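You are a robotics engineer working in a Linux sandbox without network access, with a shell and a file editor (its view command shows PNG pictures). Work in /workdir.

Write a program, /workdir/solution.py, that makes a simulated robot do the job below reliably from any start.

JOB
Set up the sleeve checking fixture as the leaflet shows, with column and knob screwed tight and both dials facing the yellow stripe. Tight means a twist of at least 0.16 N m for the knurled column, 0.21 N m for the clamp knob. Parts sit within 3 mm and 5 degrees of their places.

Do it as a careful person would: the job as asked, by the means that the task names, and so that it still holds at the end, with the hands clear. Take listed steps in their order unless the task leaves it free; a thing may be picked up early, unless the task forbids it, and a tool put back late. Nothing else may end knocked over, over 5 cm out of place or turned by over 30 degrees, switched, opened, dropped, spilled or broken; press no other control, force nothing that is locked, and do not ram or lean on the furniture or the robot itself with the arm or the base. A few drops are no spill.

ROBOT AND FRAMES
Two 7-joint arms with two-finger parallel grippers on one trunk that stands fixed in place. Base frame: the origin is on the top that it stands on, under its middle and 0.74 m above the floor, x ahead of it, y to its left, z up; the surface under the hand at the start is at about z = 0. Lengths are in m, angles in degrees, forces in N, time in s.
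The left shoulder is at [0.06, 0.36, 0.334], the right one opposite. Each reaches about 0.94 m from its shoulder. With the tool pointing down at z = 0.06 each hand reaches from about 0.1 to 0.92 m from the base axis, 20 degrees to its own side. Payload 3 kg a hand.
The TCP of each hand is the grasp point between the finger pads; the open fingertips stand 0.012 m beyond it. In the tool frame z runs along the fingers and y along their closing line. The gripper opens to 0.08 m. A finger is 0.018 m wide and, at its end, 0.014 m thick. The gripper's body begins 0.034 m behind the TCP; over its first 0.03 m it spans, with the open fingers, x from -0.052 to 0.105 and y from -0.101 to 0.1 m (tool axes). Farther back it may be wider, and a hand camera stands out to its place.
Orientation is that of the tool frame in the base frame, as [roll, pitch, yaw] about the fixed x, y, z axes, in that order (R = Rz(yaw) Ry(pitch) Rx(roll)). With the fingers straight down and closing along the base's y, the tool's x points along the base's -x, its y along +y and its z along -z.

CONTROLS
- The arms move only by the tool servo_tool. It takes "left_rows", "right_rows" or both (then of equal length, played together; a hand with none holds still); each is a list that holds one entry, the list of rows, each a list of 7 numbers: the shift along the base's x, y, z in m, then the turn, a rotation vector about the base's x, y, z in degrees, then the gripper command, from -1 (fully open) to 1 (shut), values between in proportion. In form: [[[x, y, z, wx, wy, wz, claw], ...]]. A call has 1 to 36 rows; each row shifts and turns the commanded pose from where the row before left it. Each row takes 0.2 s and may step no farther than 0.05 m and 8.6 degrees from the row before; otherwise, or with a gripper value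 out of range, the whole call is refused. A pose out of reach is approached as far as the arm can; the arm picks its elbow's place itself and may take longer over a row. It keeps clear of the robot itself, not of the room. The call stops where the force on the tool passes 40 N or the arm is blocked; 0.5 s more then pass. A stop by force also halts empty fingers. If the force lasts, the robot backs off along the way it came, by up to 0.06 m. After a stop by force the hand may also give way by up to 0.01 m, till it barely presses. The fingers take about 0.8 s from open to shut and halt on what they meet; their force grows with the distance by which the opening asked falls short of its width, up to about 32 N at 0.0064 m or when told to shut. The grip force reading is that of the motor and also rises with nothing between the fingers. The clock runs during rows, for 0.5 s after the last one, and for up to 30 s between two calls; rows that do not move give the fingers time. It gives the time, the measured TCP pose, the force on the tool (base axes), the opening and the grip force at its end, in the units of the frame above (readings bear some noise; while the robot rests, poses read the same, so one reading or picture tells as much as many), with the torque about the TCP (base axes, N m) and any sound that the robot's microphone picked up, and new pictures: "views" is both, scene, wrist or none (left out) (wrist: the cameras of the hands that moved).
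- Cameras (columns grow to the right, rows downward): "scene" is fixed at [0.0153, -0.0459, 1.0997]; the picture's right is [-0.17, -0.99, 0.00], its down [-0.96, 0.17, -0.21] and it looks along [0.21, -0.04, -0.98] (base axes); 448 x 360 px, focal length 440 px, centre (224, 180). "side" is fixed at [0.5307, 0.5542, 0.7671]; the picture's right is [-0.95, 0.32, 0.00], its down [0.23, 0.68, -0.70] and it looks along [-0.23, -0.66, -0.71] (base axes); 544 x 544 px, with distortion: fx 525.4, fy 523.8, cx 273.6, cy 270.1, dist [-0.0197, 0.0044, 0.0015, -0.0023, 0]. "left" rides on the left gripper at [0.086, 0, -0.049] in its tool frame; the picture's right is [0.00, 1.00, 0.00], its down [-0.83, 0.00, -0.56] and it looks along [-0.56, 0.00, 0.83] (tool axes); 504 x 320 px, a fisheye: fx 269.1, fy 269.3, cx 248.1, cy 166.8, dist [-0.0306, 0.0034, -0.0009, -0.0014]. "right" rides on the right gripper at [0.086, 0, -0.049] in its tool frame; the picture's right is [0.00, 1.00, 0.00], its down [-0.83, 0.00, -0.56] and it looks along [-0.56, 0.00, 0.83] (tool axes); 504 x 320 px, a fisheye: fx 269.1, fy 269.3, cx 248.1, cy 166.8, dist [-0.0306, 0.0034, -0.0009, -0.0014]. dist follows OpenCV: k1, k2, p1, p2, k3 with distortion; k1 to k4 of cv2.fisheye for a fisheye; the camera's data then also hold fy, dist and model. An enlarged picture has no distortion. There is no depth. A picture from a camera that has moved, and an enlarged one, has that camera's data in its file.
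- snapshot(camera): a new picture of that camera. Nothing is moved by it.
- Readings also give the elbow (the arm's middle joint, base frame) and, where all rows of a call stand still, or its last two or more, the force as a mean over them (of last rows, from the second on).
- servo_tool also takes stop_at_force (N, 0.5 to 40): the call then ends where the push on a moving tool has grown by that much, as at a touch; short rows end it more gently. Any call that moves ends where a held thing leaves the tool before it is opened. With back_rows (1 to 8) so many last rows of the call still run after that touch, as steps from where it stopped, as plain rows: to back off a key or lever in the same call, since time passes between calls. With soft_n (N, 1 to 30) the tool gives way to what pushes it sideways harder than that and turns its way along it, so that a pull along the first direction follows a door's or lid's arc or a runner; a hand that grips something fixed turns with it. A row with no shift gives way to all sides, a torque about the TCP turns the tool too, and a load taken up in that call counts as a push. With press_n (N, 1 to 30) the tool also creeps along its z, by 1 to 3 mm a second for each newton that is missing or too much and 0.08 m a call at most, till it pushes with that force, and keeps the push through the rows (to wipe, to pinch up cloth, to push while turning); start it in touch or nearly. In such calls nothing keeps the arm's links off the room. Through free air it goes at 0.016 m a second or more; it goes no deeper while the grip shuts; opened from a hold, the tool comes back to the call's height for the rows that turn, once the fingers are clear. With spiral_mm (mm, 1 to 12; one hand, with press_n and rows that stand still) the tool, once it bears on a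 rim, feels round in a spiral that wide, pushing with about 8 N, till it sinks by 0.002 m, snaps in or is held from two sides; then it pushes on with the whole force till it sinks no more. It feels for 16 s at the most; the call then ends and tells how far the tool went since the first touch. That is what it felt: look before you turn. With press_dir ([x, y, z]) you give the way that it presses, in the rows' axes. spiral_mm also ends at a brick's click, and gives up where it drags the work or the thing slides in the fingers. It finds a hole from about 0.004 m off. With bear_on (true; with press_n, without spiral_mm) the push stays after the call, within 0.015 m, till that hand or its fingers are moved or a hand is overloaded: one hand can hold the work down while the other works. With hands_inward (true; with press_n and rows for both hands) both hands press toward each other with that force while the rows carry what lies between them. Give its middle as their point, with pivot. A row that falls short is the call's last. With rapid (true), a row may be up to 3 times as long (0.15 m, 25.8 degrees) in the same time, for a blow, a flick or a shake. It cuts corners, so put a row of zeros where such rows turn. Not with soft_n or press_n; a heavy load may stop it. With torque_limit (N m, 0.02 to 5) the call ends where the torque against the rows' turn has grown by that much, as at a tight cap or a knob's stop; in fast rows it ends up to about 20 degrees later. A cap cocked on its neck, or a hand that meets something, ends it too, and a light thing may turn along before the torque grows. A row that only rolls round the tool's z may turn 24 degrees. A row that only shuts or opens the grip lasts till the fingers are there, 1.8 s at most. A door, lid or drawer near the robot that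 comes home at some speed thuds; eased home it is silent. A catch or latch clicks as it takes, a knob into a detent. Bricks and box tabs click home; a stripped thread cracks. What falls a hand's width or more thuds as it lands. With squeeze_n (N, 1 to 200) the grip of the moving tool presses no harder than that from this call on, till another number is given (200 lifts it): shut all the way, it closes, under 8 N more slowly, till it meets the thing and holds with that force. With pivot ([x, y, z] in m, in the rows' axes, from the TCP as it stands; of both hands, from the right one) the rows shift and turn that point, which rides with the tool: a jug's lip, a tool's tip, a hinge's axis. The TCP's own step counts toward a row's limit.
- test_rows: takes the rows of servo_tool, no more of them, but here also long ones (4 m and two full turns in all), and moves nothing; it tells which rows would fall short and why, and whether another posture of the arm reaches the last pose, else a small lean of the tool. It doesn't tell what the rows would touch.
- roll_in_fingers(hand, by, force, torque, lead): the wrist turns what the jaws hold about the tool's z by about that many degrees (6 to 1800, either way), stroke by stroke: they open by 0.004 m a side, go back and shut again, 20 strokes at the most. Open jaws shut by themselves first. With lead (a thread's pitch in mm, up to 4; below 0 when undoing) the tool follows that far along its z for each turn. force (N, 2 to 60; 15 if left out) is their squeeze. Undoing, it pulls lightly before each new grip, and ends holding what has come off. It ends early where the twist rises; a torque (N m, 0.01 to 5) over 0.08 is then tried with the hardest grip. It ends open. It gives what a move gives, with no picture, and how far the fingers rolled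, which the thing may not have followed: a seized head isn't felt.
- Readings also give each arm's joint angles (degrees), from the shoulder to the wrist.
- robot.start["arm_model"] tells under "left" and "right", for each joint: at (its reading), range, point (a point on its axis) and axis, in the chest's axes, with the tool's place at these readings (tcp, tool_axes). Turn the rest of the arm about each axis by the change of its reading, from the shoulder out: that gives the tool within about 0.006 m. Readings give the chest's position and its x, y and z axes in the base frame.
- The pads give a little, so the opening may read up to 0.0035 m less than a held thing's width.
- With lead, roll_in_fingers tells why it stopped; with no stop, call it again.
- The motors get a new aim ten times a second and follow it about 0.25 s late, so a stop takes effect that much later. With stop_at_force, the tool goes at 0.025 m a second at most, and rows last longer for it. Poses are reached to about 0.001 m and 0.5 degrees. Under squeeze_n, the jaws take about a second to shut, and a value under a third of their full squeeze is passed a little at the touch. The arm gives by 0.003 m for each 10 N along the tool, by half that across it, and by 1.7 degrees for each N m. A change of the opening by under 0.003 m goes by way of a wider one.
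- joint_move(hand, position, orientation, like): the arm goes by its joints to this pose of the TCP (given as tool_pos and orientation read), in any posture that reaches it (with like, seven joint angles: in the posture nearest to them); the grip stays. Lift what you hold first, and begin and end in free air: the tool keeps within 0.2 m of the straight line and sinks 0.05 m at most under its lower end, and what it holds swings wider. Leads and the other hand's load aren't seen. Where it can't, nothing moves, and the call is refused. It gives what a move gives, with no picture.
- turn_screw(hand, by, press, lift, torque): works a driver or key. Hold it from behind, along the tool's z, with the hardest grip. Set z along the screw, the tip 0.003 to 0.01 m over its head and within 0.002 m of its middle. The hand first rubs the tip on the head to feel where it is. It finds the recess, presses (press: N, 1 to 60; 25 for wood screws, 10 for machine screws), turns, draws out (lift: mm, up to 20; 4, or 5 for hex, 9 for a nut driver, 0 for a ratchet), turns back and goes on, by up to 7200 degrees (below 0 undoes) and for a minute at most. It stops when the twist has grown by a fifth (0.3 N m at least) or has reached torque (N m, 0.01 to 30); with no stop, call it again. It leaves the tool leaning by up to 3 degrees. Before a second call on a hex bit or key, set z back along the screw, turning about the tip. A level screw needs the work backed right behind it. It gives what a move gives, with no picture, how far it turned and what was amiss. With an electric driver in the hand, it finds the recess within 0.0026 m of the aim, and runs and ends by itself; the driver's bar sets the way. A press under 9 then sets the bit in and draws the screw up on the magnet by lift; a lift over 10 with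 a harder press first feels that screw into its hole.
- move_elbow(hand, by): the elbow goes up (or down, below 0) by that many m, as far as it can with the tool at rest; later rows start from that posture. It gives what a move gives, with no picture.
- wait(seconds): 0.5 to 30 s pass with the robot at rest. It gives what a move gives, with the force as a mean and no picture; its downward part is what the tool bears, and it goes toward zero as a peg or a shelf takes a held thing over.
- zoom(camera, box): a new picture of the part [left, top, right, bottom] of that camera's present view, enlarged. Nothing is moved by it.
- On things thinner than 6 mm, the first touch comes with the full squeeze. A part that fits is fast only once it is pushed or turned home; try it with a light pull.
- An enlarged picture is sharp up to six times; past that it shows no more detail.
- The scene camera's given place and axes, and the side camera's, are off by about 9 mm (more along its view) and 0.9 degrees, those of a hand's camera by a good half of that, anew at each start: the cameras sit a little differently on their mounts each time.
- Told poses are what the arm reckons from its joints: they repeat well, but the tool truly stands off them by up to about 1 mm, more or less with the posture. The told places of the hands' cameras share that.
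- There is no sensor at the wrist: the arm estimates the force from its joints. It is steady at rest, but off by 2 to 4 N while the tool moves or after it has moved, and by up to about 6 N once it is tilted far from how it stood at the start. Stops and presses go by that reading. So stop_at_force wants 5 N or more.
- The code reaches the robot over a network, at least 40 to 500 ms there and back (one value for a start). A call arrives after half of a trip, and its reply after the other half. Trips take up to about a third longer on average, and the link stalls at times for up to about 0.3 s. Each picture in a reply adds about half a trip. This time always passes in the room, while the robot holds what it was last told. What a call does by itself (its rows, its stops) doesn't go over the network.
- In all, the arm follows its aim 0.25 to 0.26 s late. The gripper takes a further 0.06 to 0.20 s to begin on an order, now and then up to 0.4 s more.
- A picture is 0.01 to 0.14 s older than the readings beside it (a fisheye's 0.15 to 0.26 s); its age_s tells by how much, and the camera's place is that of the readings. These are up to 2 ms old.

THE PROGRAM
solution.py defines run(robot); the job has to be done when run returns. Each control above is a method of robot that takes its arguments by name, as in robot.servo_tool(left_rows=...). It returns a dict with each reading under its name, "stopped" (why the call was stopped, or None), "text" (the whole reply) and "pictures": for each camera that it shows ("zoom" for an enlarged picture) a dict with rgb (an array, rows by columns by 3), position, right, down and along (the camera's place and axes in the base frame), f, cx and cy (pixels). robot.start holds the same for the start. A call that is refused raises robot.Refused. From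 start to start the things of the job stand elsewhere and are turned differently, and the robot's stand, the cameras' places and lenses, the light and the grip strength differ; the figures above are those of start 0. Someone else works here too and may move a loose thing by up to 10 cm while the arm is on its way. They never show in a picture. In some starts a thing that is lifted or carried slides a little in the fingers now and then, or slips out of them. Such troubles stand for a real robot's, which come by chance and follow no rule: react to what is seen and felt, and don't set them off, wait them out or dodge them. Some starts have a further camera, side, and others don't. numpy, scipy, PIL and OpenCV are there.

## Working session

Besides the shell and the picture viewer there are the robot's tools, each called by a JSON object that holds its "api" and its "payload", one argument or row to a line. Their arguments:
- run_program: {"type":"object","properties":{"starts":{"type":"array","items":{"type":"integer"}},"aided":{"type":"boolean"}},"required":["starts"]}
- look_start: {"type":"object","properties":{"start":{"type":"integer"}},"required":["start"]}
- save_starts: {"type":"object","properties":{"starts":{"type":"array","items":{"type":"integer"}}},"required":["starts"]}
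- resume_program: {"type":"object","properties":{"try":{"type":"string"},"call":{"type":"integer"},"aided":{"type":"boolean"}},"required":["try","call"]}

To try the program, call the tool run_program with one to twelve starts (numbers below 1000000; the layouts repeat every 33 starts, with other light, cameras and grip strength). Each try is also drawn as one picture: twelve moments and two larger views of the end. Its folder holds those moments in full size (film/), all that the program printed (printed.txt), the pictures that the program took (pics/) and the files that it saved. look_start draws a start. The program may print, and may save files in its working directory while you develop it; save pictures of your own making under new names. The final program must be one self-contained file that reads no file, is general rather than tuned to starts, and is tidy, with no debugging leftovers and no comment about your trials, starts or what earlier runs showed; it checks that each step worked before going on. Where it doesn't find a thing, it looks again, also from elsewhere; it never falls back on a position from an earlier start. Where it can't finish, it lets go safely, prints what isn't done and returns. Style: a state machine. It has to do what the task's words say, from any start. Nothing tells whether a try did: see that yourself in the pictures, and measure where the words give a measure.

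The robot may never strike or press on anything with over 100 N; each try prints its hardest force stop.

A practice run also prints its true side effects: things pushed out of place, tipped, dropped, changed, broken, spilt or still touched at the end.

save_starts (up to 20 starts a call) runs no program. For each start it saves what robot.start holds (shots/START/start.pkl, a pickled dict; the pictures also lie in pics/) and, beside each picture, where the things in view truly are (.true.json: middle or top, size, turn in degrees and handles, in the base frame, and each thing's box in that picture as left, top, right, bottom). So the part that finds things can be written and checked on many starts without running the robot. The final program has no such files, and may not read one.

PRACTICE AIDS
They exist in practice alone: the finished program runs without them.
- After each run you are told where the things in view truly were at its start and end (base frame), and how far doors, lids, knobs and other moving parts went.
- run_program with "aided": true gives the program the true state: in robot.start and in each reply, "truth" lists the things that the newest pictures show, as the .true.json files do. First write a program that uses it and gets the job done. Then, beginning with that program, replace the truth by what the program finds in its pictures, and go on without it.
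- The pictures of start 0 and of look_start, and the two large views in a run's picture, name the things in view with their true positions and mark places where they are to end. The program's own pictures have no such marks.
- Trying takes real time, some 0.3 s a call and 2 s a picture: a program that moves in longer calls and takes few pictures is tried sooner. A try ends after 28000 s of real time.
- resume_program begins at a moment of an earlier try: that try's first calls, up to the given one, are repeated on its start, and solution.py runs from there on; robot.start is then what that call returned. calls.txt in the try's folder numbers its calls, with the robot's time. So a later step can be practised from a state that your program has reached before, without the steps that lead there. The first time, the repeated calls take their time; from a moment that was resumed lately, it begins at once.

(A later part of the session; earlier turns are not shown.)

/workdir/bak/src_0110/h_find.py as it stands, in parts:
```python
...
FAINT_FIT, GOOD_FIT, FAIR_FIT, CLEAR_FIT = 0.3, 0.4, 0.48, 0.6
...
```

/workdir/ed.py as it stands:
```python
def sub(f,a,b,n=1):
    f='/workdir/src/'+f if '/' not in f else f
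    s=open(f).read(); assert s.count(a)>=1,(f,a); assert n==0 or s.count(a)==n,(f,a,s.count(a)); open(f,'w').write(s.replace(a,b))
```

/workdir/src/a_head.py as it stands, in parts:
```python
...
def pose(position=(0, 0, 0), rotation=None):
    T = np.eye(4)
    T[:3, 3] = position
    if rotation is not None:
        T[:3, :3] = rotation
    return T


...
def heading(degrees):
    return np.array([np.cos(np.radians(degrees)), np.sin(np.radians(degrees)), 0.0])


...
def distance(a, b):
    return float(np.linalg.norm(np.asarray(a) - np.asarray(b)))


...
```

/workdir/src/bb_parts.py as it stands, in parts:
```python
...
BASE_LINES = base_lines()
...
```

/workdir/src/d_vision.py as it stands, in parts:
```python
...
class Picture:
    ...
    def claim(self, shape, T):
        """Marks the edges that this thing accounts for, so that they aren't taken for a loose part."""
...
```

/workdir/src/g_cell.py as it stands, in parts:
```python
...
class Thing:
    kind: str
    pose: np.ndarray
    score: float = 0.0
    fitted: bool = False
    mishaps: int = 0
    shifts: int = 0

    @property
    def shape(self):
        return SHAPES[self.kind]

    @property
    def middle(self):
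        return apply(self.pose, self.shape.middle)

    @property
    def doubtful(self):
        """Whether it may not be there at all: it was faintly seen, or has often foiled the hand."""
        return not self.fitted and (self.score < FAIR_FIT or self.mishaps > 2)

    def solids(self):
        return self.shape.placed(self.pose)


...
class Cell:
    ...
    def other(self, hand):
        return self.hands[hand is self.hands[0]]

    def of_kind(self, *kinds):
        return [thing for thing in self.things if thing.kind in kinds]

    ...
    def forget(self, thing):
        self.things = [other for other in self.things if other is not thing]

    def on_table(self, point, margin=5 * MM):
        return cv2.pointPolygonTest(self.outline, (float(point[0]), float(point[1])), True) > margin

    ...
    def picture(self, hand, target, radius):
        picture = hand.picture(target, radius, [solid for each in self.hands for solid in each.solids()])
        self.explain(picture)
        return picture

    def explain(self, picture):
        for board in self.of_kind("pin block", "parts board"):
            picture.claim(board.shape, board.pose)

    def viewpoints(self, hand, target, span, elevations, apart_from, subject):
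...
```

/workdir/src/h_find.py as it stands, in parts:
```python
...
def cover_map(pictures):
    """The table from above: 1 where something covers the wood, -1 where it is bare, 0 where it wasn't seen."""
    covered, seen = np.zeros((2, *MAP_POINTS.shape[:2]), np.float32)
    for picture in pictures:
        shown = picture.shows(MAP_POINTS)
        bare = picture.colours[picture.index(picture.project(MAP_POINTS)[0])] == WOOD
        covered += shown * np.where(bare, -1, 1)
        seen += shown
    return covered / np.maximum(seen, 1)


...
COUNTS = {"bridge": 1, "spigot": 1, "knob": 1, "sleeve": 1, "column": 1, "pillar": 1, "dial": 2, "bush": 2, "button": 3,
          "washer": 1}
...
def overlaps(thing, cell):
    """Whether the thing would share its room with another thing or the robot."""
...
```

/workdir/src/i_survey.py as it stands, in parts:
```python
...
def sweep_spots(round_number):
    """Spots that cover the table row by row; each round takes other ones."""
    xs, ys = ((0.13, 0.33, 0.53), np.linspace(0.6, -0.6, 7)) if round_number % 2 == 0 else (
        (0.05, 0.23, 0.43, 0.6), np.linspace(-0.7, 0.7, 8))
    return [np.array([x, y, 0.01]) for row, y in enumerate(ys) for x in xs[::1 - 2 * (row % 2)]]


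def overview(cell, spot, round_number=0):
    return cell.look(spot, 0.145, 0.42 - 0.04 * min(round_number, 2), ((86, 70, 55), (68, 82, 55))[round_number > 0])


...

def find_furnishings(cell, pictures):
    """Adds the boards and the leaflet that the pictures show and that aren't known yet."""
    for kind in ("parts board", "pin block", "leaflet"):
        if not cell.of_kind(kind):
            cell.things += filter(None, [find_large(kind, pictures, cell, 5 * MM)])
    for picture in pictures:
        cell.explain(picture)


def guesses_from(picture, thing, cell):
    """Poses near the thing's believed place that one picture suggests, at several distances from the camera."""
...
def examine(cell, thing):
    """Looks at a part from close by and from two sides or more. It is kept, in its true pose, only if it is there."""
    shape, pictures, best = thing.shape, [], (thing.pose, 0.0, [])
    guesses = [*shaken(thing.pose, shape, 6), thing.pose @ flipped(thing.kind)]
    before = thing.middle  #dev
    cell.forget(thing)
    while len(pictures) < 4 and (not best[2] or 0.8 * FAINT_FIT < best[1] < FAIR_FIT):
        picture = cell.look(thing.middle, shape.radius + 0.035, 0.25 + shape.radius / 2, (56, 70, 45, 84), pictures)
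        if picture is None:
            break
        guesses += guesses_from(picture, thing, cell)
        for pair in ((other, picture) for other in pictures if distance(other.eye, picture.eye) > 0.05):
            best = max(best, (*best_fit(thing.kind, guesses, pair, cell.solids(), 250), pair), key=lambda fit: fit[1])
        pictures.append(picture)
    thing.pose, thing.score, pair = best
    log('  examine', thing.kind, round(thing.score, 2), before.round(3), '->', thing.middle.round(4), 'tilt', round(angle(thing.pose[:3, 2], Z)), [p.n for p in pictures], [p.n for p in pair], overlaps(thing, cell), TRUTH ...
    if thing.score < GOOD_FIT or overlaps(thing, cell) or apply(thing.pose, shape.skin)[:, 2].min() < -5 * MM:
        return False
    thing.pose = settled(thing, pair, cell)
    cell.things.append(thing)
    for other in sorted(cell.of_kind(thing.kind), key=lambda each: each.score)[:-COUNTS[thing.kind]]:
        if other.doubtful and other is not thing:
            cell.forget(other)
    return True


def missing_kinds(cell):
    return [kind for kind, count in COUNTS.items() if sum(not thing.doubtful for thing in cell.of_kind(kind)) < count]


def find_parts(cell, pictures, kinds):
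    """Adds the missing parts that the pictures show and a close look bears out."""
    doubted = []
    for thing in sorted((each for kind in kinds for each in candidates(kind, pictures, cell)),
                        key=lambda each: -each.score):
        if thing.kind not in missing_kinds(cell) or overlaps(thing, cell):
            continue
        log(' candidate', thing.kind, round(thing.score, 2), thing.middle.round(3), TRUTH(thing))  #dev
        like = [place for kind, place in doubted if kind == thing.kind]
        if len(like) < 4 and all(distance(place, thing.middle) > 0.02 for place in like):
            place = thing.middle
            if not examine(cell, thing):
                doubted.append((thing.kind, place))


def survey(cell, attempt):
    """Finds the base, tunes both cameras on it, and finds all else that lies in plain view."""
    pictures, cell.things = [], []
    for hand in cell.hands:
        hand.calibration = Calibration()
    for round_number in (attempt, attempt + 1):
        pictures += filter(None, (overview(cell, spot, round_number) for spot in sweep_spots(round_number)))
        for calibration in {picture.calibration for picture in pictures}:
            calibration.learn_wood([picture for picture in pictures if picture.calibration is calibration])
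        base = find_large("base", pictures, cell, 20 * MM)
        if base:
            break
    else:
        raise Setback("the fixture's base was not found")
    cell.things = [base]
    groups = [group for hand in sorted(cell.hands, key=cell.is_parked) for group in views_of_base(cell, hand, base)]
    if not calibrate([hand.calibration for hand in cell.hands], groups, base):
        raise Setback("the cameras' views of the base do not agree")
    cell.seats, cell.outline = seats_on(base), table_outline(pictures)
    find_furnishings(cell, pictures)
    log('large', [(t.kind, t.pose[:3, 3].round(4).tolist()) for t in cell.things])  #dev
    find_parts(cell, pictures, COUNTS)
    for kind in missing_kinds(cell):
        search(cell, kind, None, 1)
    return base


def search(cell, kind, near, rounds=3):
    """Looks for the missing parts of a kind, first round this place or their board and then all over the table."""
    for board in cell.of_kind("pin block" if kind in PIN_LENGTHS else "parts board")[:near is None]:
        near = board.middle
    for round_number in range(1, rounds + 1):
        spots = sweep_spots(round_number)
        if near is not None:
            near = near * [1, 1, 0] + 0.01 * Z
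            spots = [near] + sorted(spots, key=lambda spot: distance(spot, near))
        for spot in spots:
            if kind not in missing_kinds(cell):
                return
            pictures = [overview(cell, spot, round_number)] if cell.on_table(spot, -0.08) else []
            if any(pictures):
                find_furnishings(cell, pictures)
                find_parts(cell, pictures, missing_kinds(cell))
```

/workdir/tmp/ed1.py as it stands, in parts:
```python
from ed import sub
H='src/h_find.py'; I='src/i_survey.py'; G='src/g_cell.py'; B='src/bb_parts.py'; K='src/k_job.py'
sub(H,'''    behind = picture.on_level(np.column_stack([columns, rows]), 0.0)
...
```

View /workdir/tmp/o.png

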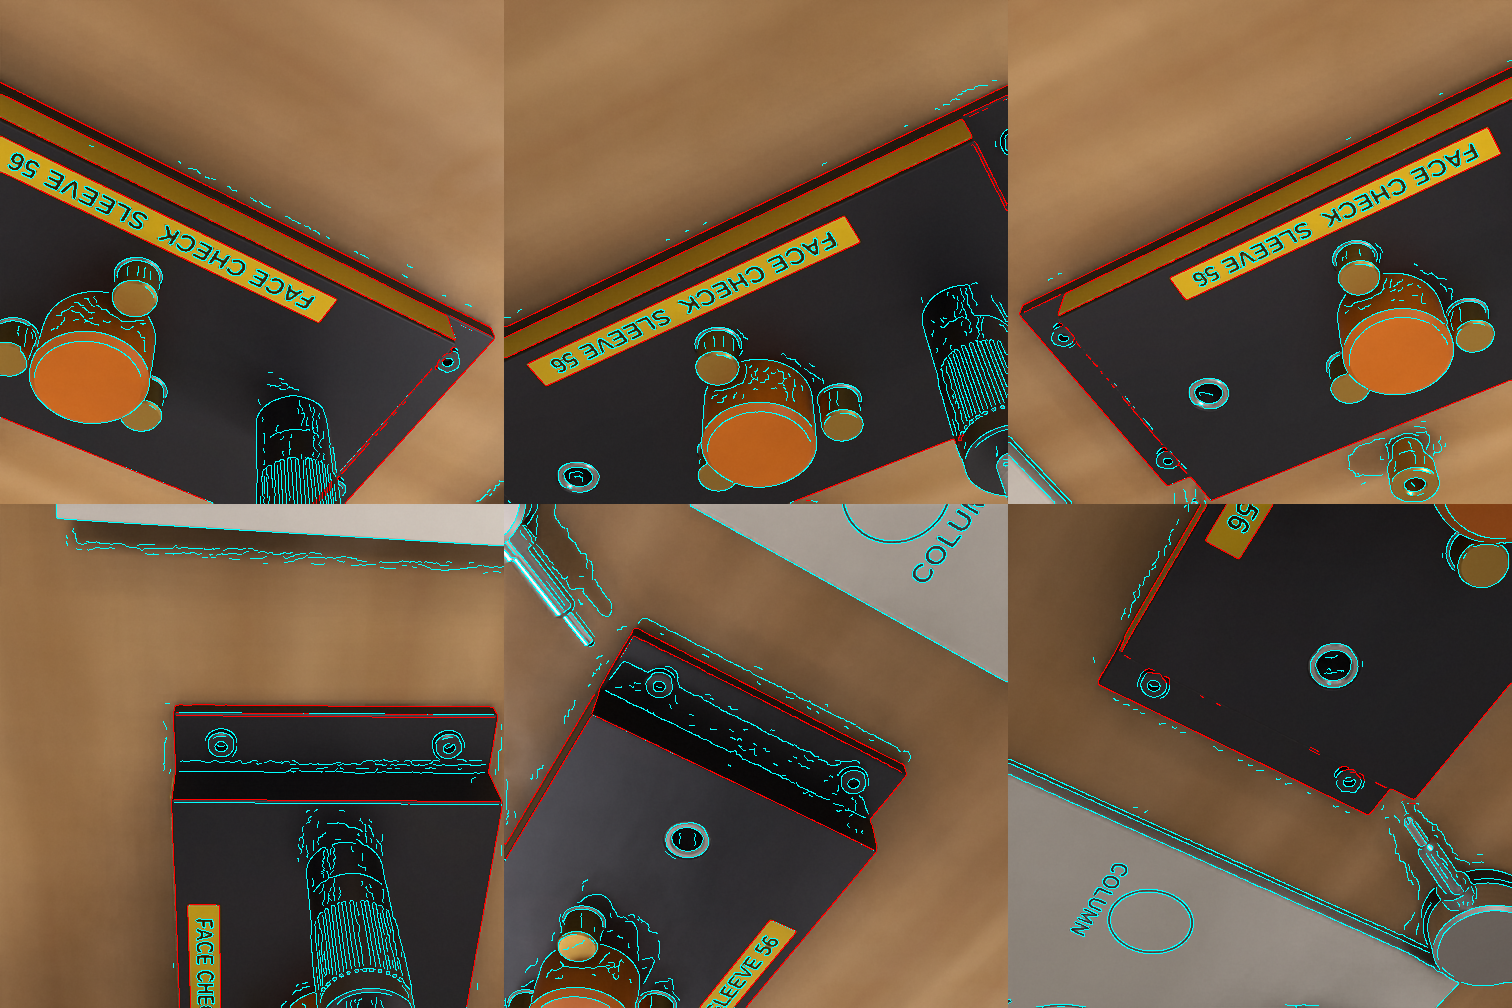

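```bash
cd /workdir && export PYTHONPATH=.:$PYTHONPATH OMP_NUM_THREADS=1 OPENBLAS_NUM_THREADS=1 && cat > tmp/ed2.py <<'E'
from ed import sub
H='src/h_find.py'; I='src/i_survey.py'; G='src/g_cell.py'; B='src/bb_parts.py'; K='src/k_job.py'
sub(G,'''    @property
    def doubtful(self):
        """Whether it may not be there at all: it was faintly seen, or has often foiled the hand."""
        return not self.fitted and (self.score < FAIR_FIT or self.mishaps > 2)
''','''    @property
    def credit(self):
        """How surely it is there: how clearly it was seen, less a little for each time that it foiled the hand."""
        return 1.0 if self.fitted else self.score - 0.05 * self.mishaps

    @property
    def doubtful(self):
        return self.credit < FAIR_FIT
''')
sub(I,'''    for picture in pictures:
        cell.explain(picture)
''','''    for picture in pictures:
        cell.explain(picture, base_too=True)
''')
sub(G,'''    def explain(self, picture):
        for board in self.of_kind("pin block", "parts board"):
            picture.claim(board.shape, board.pose)
''','''    def explain(self, picture, base_too=False):
        for board in self.of_kind("pin block", "parts board"):
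            picture.claim(board.shape, board.pose)
        for base in self.of_kind("base") if base_too else ():
            picture.claim(BASE_LINES, base.pose)
''')
sub(I,'''            break
        guesses += guesses_from(picture, thing, cell)
''','''            break
        cell.explain(picture, base_too=True)
        guesses += guesses_from(picture, thing, cell)
''')
sub(I,'''    for other in sorted(cell.of_kind(thing.kind), key=lambda each: each.score)[:-COUNTS[thing.kind]]:
        if other.doubtful and other is not thing:
            cell.forget(other)
    return True


def missing_kinds(cell):
    return [kind for kind, count in COUNTS.items() if sum(not thing.doubtful for thing in cell.of_kind(kind)) < count]


def find_parts(cell, pictures, kinds):
    """Adds the missing parts that the pictures show and a close look bears out."""
    doubted = []
''','''    for surplus in sorted(cell.of_kind(thing.kind), key=lambda each: each.credit)[:-COUNTS[thing.kind]]:
        if surplus.credit < CLEAR_FIT:
            cell.forget(surplus)
    return thing in cell.things


def missing_kinds(cell, least=FAIR_FIT):
    return [kind for kind, count in COUNTS.items() if sum(each.credit >= least for each in cell.of_kind(kind)) < count]


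def find_parts(cell, pictures, kinds, least=FAIR_FIT):
    """Adds the missing parts that the pictures show and a close look bears out."""
    doubted = []
    find_furnishings(cell, pictures)
''')
sub(I,'''        if thing.kind not in missing_kinds(cell) or overlaps(thing, cell):''','''        if thing.kind not in missing_kinds(cell, least) or overlaps(thing, cell):''')
sub(I,'''    find_furnishings(cell, pictures)
    log('large', [(t.kind, t.pose[:3, 3].round(4).tolist()) for t in cell.things])  #dev
    find_parts(cell, pictures, COUNTS)
''','''    find_parts(cell, pictures, COUNTS)
    log('large', [(t.kind, t.pose[:3, 3].round(4).tolist()) for t in cell.things if not t.shape.loose])  #dev
''')
sub(I,'''    """Looks for the missing parts of a kind, first round this place or their board and then all over the table."""
''','''    """Looks for the missing parts of a kind, first round this place or their board and then all over the table.

    Only a clear find cuts the first round short.
    """
''')
sub(I,'''        spots = sweep_spots(round_number)
        if near is not None:
            near = near * [1, 1, 0] + 0.01 * Z
            spots = [near] + sorted(spots, key=lambda spot: distance(spot, near))
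        for spot in spots:
            if kind not in missing_kinds(cell):
                return
            pictures = [overview(cell, spot, round_number)] if cell.on_table(spot, -0.08) else []
            if any(pictures):
                find_furnishings(cell, pictures)
                find_parts(cell, pictures, missing_kinds(cell))
''','''        spots, least = sweep_spots(round_number), 0.55 if round_number == 1 else FAIR_FIT
        if near is not None:
            near = near * [1, 1, 0] + 0.01 * Z
            ring = [near + 0.12 * heading(degrees) for degrees in range(20 * round_number, 360 + 20 * round_number, 72)]
            spots = [near, *ring, *sorted(spots, key=lambda spot: distance(spot, near))]
        for spot in spots:
            if kind not in missing_kinds(cell, least):
                return
            pictures = [overview(cell, spot, round_number)] if cell.on_table(spot, -0.08) else []
            if any(pictures):
                find_parts(cell, pictures, [kind], least)
                find_parts(cell, pictures, [other for other in missing_kinds(cell) if other != kind])
''')
E
python3 tmp/ed2.py && sed -n 22,40p src/i_survey.py && cat src/f_hand.py
```

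```text
        with suppress(Setback):
            cell.travel(hand, np.r_[q.reshape(-1, 7)[strain.argmin(), :6], roll])
            rolled.append(cell.picture(hand, top, 0.1))
    for span, elevations in ((0.25, (86, 75)), (0.4, (55, 65)), (0.3, (35, 45))):
        singles += filter(None, [cell.look(top, 0.11, span, elevations, singles, base, [hand])])
    return [rolled, *zip(singles)]


def find_furnishings(cell, pictures):
    """Adds the boards and the leaflet that the pictures show and that aren't known yet."""
    for kind in ("parts board", "pin block", "leaflet"):
        if not cell.of_kind(kind):
            cell.things += filter(None, [find_large(kind, pictures, cell, 5 * MM)])
    for picture in pictures:
        cell.explain(picture, base_too=True)


def guesses_from(picture, thing, cell):
    """Poses near the thing's believed place that one picture suggests, at several distances from the camera."""


# ---------------------------------------------------------------- moving a hand

TRAVEL_MARGIN = 0.02
OWN_STAND_MARGIN, OTHER_STAND_MARGIN = 20.5 * MM, 27 * MM
AIM_BELOW_AXIS = 10
HAND_CORNERS = np.vstack([solid.skin(25 * MM) for solid in PALM + fingers(FULL_OPENING / 2)])


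class Setback(Exception):
    """A move did not go as planned; the job takes stock and tries again."""


class Slip(Setback):
    def __init__(self, thing, place):
        super().__init__(f"the {thing.kind} slipped out of the fingers")
        self.thing, self.place = thing, place


def loaded_hand(shape, hold):
    """Balls that cover the hand and a part that it holds."""
    return np.vstack([HAND_BALLS, np.column_stack([apply(hold, shape.balls[:, :3]), shape.balls[:, 3]])])


class Hand:
    """One arm with its gripper and camera."""

    def __init__(self, name, robot, readings):
        self.name, self.robot, self.readings = name, robot, readings
        self.arm = Arm(readings["arm_model"][name], np.array(readings["chest position"]))
        camera = robot.start["pictures"][name]
        self.calibration, self.drift = Calibration(), np.zeros(3)
        self.mount = pose(CAMERA_ON_TOOL, self.tool[:3, :3].T @ camera_pose(camera)[:3, :3])
        self.lens = camera["f"], np.array([camera["cx"], camera["cy"]]), np.array(camera["rgb"].shape[1::-1])
        self.asked_opening = self.opening
        self.held, self.hold, self.held_width = None, None, 0.0
        self.stand, self.other_stand = self.arm.stand(), []
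        self.shunned = []
        self.random = np.random.default_rng(0)

    def reading(self, name):
        return self.readings[f"{self.name}_{name}"]

    @property
    def tool(self):
        rotation = Rotation.from_euler("xyz", self.reading("orientation"), degrees=True)
        return pose(self.reading("tool_pos") + self.calibration.offset + self.drift, rotation.as_matrix())

    @property
    def posture(self):
        return np.radians(self.reading("joint angles"))

    @property
    def opening(self):
        return self.reading("finger_gap")

    def solids(self):
        return self.arm.links(self.posture) + [solid.moved(self.tool) for solid in PALM + fingers(self.opening)]

    def call(self, control, **arguments):
        reply = getattr(self.robot, control)(**arguments)
        self.readings.update(reply)
        if self.held and ("left the tool" in (reply["stopped"] or "") or not self.pinches(self.held_width)):
            lost, self.held = self.held, None
            raise Slip(lost, self.tool[:3, 3])
        return reply

    def play(self, steps, **options):
        """Plays rows of shifts and turns with the opening last asked for."""
        claw = float(np.clip(1 - 2 * self.asked_opening / FULL_OPENING, -1, 1))
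        rows = [[*map(float, step), claw] for step in steps]
        return self.call("servo_tool", **{f"{self.name}_rows": [rows]}, **options)

    def slide(self, goal, stride=0.03, twist=7.0, **options):
        """Moves the tool straight toward a pose; returns why it was stopped, if it was."""
        here = self.tool
        way = np.r_[goal[:3, 3] - here[:3, 3], np.degrees(rotation_vector(goal[:3, :3] @ here[:3, :3].T))]
        count = int(max(np.linalg.norm(way[:3]) / stride, np.linalg.norm(way[3:]) / twist)) + 1
        for done in range(0, count, 36):
            stopped = self.play([way / count] * min(36, count - done), **options)["stopped"]
            if stopped:
                return stopped
        return None

    def creep(self, goal, leeway=3 * MM):
        """Slides slowly through what should be free air."""
        stopped = self.slide(goal, stop_at_force=14)
        if stopped or not self.at(goal, leeway):
            raise Setback(f"the {self.name} hand was held up: {stopped or 'out of reach'}")

    def at(self, goal, shift=3 * MM, degrees=2.5):
        miss = inverse(goal) @ self.tool
        return np.linalg.norm(miss[:3, 3]) < shift and np.linalg.norm(rotation_vector(miss[:3, :3])) < np.radians(degrees)

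    def set_opening(self, opening, **options):
        self.asked_opening = opening
        self.play([np.zeros(6)], **options)

    def pinches(self, width):
        return self.opening > 0.85 * width - 1.5 * MM

    def twists(self, count):
        """Turns the tool clockwise by small steps; returns the twist on it at rest after each."""
        return [self.play([np.r_[0, 0, 0, 0, 0, -2]])[f"{self.name}_wrist_torque"][2] for _ in range(count)]

    def tighten(self):
        """Grips what stands between the open fingers and turns it on as hard as they can; returns the twist it bore."""
        opening, lacking = self.opening, 110 - self.arm.roll_left(self.posture)
        if lacking > 0:
            self.slide(self.tool @ pose(rotation=turn(Z, -lacking)), twist=20)
        self.set_opening(0.0, squeeze_n=200)
        self.play([np.r_[0, 0, 0, 0, 0, -4]] * 12)
        loaded = self.twists(14)
        self.set_opening(opening)
        idle = self.twists(8)
        log('    tighten', round(np.mean(sorted(loaded)[-6:]) - np.mean(idle), 2), loaded, idle)  #dev
        return np.mean(sorted(loaded)[-6:]) - np.mean(idle)

    def swing(self, q):
        """Goes to a posture by the joints or, if that is refused and the way is short, by the tool. Else False."""
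        goal = self.arm.chain(q[None])[2][0]
        orientation = Rotation.from_matrix(goal[:3, :3]).as_euler("xyz", degrees=True)
        try:
            stopped = self.call("joint_move", hand=self.name, position=goal[:3, 3].tolist(),
                                orientation=orientation.tolist(), like=np.degrees(q).tolist())["stopped"]
        except self.robot.Refused:
            if np.abs(q - self.posture).max() > 0.4:
                return False
            stopped = self.slide(goal, stop_at_force=20)
        if stopped or not self.at(goal, 10 * MM, 5):
            raise Setback(f"the {self.name} arm did not arrive: {stopped}")
        return True

    def carried_balls(self):
        return HAND_BALLS if self.held is None else loaded_hand(self.held.shape, self.hold)

    def room_by_stands(self, points):
        """How much nearer to the arms' stands the robot would let these points of the hand come, up to 10 mm."""
        return np.minimum(clearance(self.stand, points, OWN_STAND_MARGIN, 10 * MM),
                          clearance(self.other_stand, points, OTHER_STAND_MARGIN, 10 * MM))

    def reluctance(self, tools):
        """A cost for tool poses close to the arms' stands, or like one at which something went wrong."""
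        gaps = self.room_by_stands(apply_all(tools, HAND_CORNERS))
        failures = np.zeros(len(tools))
        for T in self.shunned:
            alike = np.einsum("nij,ij->n", tools[:, :3, :3], T[:3, :3]) > 1 + 2 * np.cos(np.radians(20))
            failures += alike & (np.linalg.norm(tools[:, :3, 3] - T[:3, 3], axis=1) < 0.02)
        return np.where((gaps > 0) & (failures < 2), 500 * (10 * MM - gaps) + 6 * failures, np.inf)

    def follow(self, route):
        """Goes through the postures in legs so short that the tool keeps near a straight line."""
        along = np.linspace(0, 1, 9)[:, None]
        ahead = list(route)
        for _ in range(60):
            start = self.posture
            path = self.arm.chain(start + along * (ahead[0] - start))[2][:, :3, 3]
            off_line = np.linalg.norm(path - (path[0] + along * (path[-1] - path[0])), axis=1).max()
            straight = off_line < 0.12 and path[:, 2].min() > path[[0, -1], 2].min() - 0.03
            ahead = ahead[1:] if straight and self.swing(ahead[0]) else [(start + ahead[0]) / 2, *ahead]
            if not ahead:
                return
        raise Setback(f"the {self.name} arm finds no way")

    def viewing_pose(self, target, span, yaw, elevation):
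        """The tool pose from which the camera sees the target at this distance, heading and angle of dip."""
        ray = self.mount[:3, :3] @ turn(X, -AIM_BELOW_AXIS) @ Z
        rotation = turn(Z, yaw) @ turn(Y, elevation - 90 + angle(ray, Z)) @ TOOL_DOWN
        return pose(target - rotation @ (span * ray + self.mount[:3, 3]), rotation)

    def picture(self, target, radius, blockers):
        """An enlarged picture of a ball round the target, once the arm has come to rest.

        The camera's told place also corrects the tool's, which drifts a little with the posture.
        """
        self.call("wait", seconds=0.5)
        f, centre, size = self.lens
        p = apply(inverse(self.tool @ self.mount @ self.calibration.mount_fix), target)
        half = np.clip(f * np.arctan(radius / np.linalg.norm(p)), 42, size.min() / 2)
        middle = np.clip(centre + f * np.radians(angle(p, Z)) * unit(p[:2]), half, size - half)
        reply = self.robot.zoom(camera=self.name, box=np.rint([*middle - half, *middle + half]).astype(int).tolist())
        picture = Picture(reply["pictures"]["zoom"], self.calibration, blockers)
        self.drift += picture.told[:3, 3] + self.calibration.offset - apply(self.tool, CAMERA_ON_TOOL)
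        return picture


class Wayfinder:
    """Looks for a free way between two postures by growing branches from both. Near them it may be tight."""

    def __init__(self, hand, start, goal, solids, carried):
        self.hand, self.solids, self.carried = hand, solids, carried
        self.ends = np.array([start, goal])
        self.at_ends = self.room(self.ends) - 5 * MM

    def room(self, q):
        return clearance(self.solids, *self.hand.arm.balls(q, self.carried))

    def advance(self, one, other):
        """Where the straight way from one posture to the other has to end, and whether that is at the other."""
        q = np.linspace(one, other, int(np.abs(other - one).max() / 0.07) + 3)
        near_ends = (self.at_ends + 0.035 * np.linalg.norm(q[:, None] - self.ends, axis=2)).min(axis=1)
        blocked = np.flatnonzero(self.room(q) < np.minimum(near_ends, TRAVEL_MARGIN))
        return (q[max(blocked[0] - 2, 0)], False) if len(blocked) else (other, True)

    def vias(self, scatter, count=160):
        """Free postures beside and above the direct way, with the tool pointing down; the shortest detours first."""
        arm, random, (start, goal) = self.hand.arm, self.hand.random, self.ends
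        q = start + np.clip(random.uniform(-0.2, 1.2, (count, 1)), 0, 1) * (goal - start)
        tools = arm.chain(q)[2]
        tools[:, :3, 3] += (random.uniform(0.1, scatter, (count, 1))
                            * random.normal([0.03, 0, 0.15], [0.12, 0.12, 0.06], (count, 3)))
        q = arm.solve(tools, q + random.normal(0, 0.5 * (scatter - 1), q.shape), 12)[0]
        q = q[(self.room(q) > TRAVEL_MARGIN) & (arm.chain(q)[2][:, 2, 2] < 0.1)]
        return q[np.argsort(np.linalg.norm(q - start, axis=1) + np.linalg.norm(q - goal, axis=1))]

    def extend(self, branches, via):
        """Grows a branch toward a posture; returns it if it gets there."""
        nearest = min(branches, key=lambda branch: distance(branch[-1], via))
        for branch in [branches[0]] + [nearest] * (nearest is not branches[0]):
            end, arrived = self.advance(branch[-1], via)
            if arrived or (branch is nearest and distance(end, branch[-1]) > 0.25):
                branches.append([*branch, end])
            if arrived:
                return branches[-1]
        return None

    def route(self):
        """The postures to go through after the start, or None."""
        start, goal = self.ends
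        if self.advance(start, goal)[1]:
            return [goal]
        trees = [[start]], [[goal]]
        for via in itertools.chain.from_iterable(map(self.vias, (1, 1.3, 1.6, 2))):
            out, home = (self.extend(branches, via) for branches in trees)
            if out and home:
                return self.shortened(out + home[-2::-1])
        return None

    def shortened(self, way):
        ahead = next((k for k in range(len(way) - 1, 1, -1) if self.advance(way[0], way[k])[1]), 1)
        return [way[ahead], *self.shortened(way[ahead:])] if len(way) > 1 else []
```

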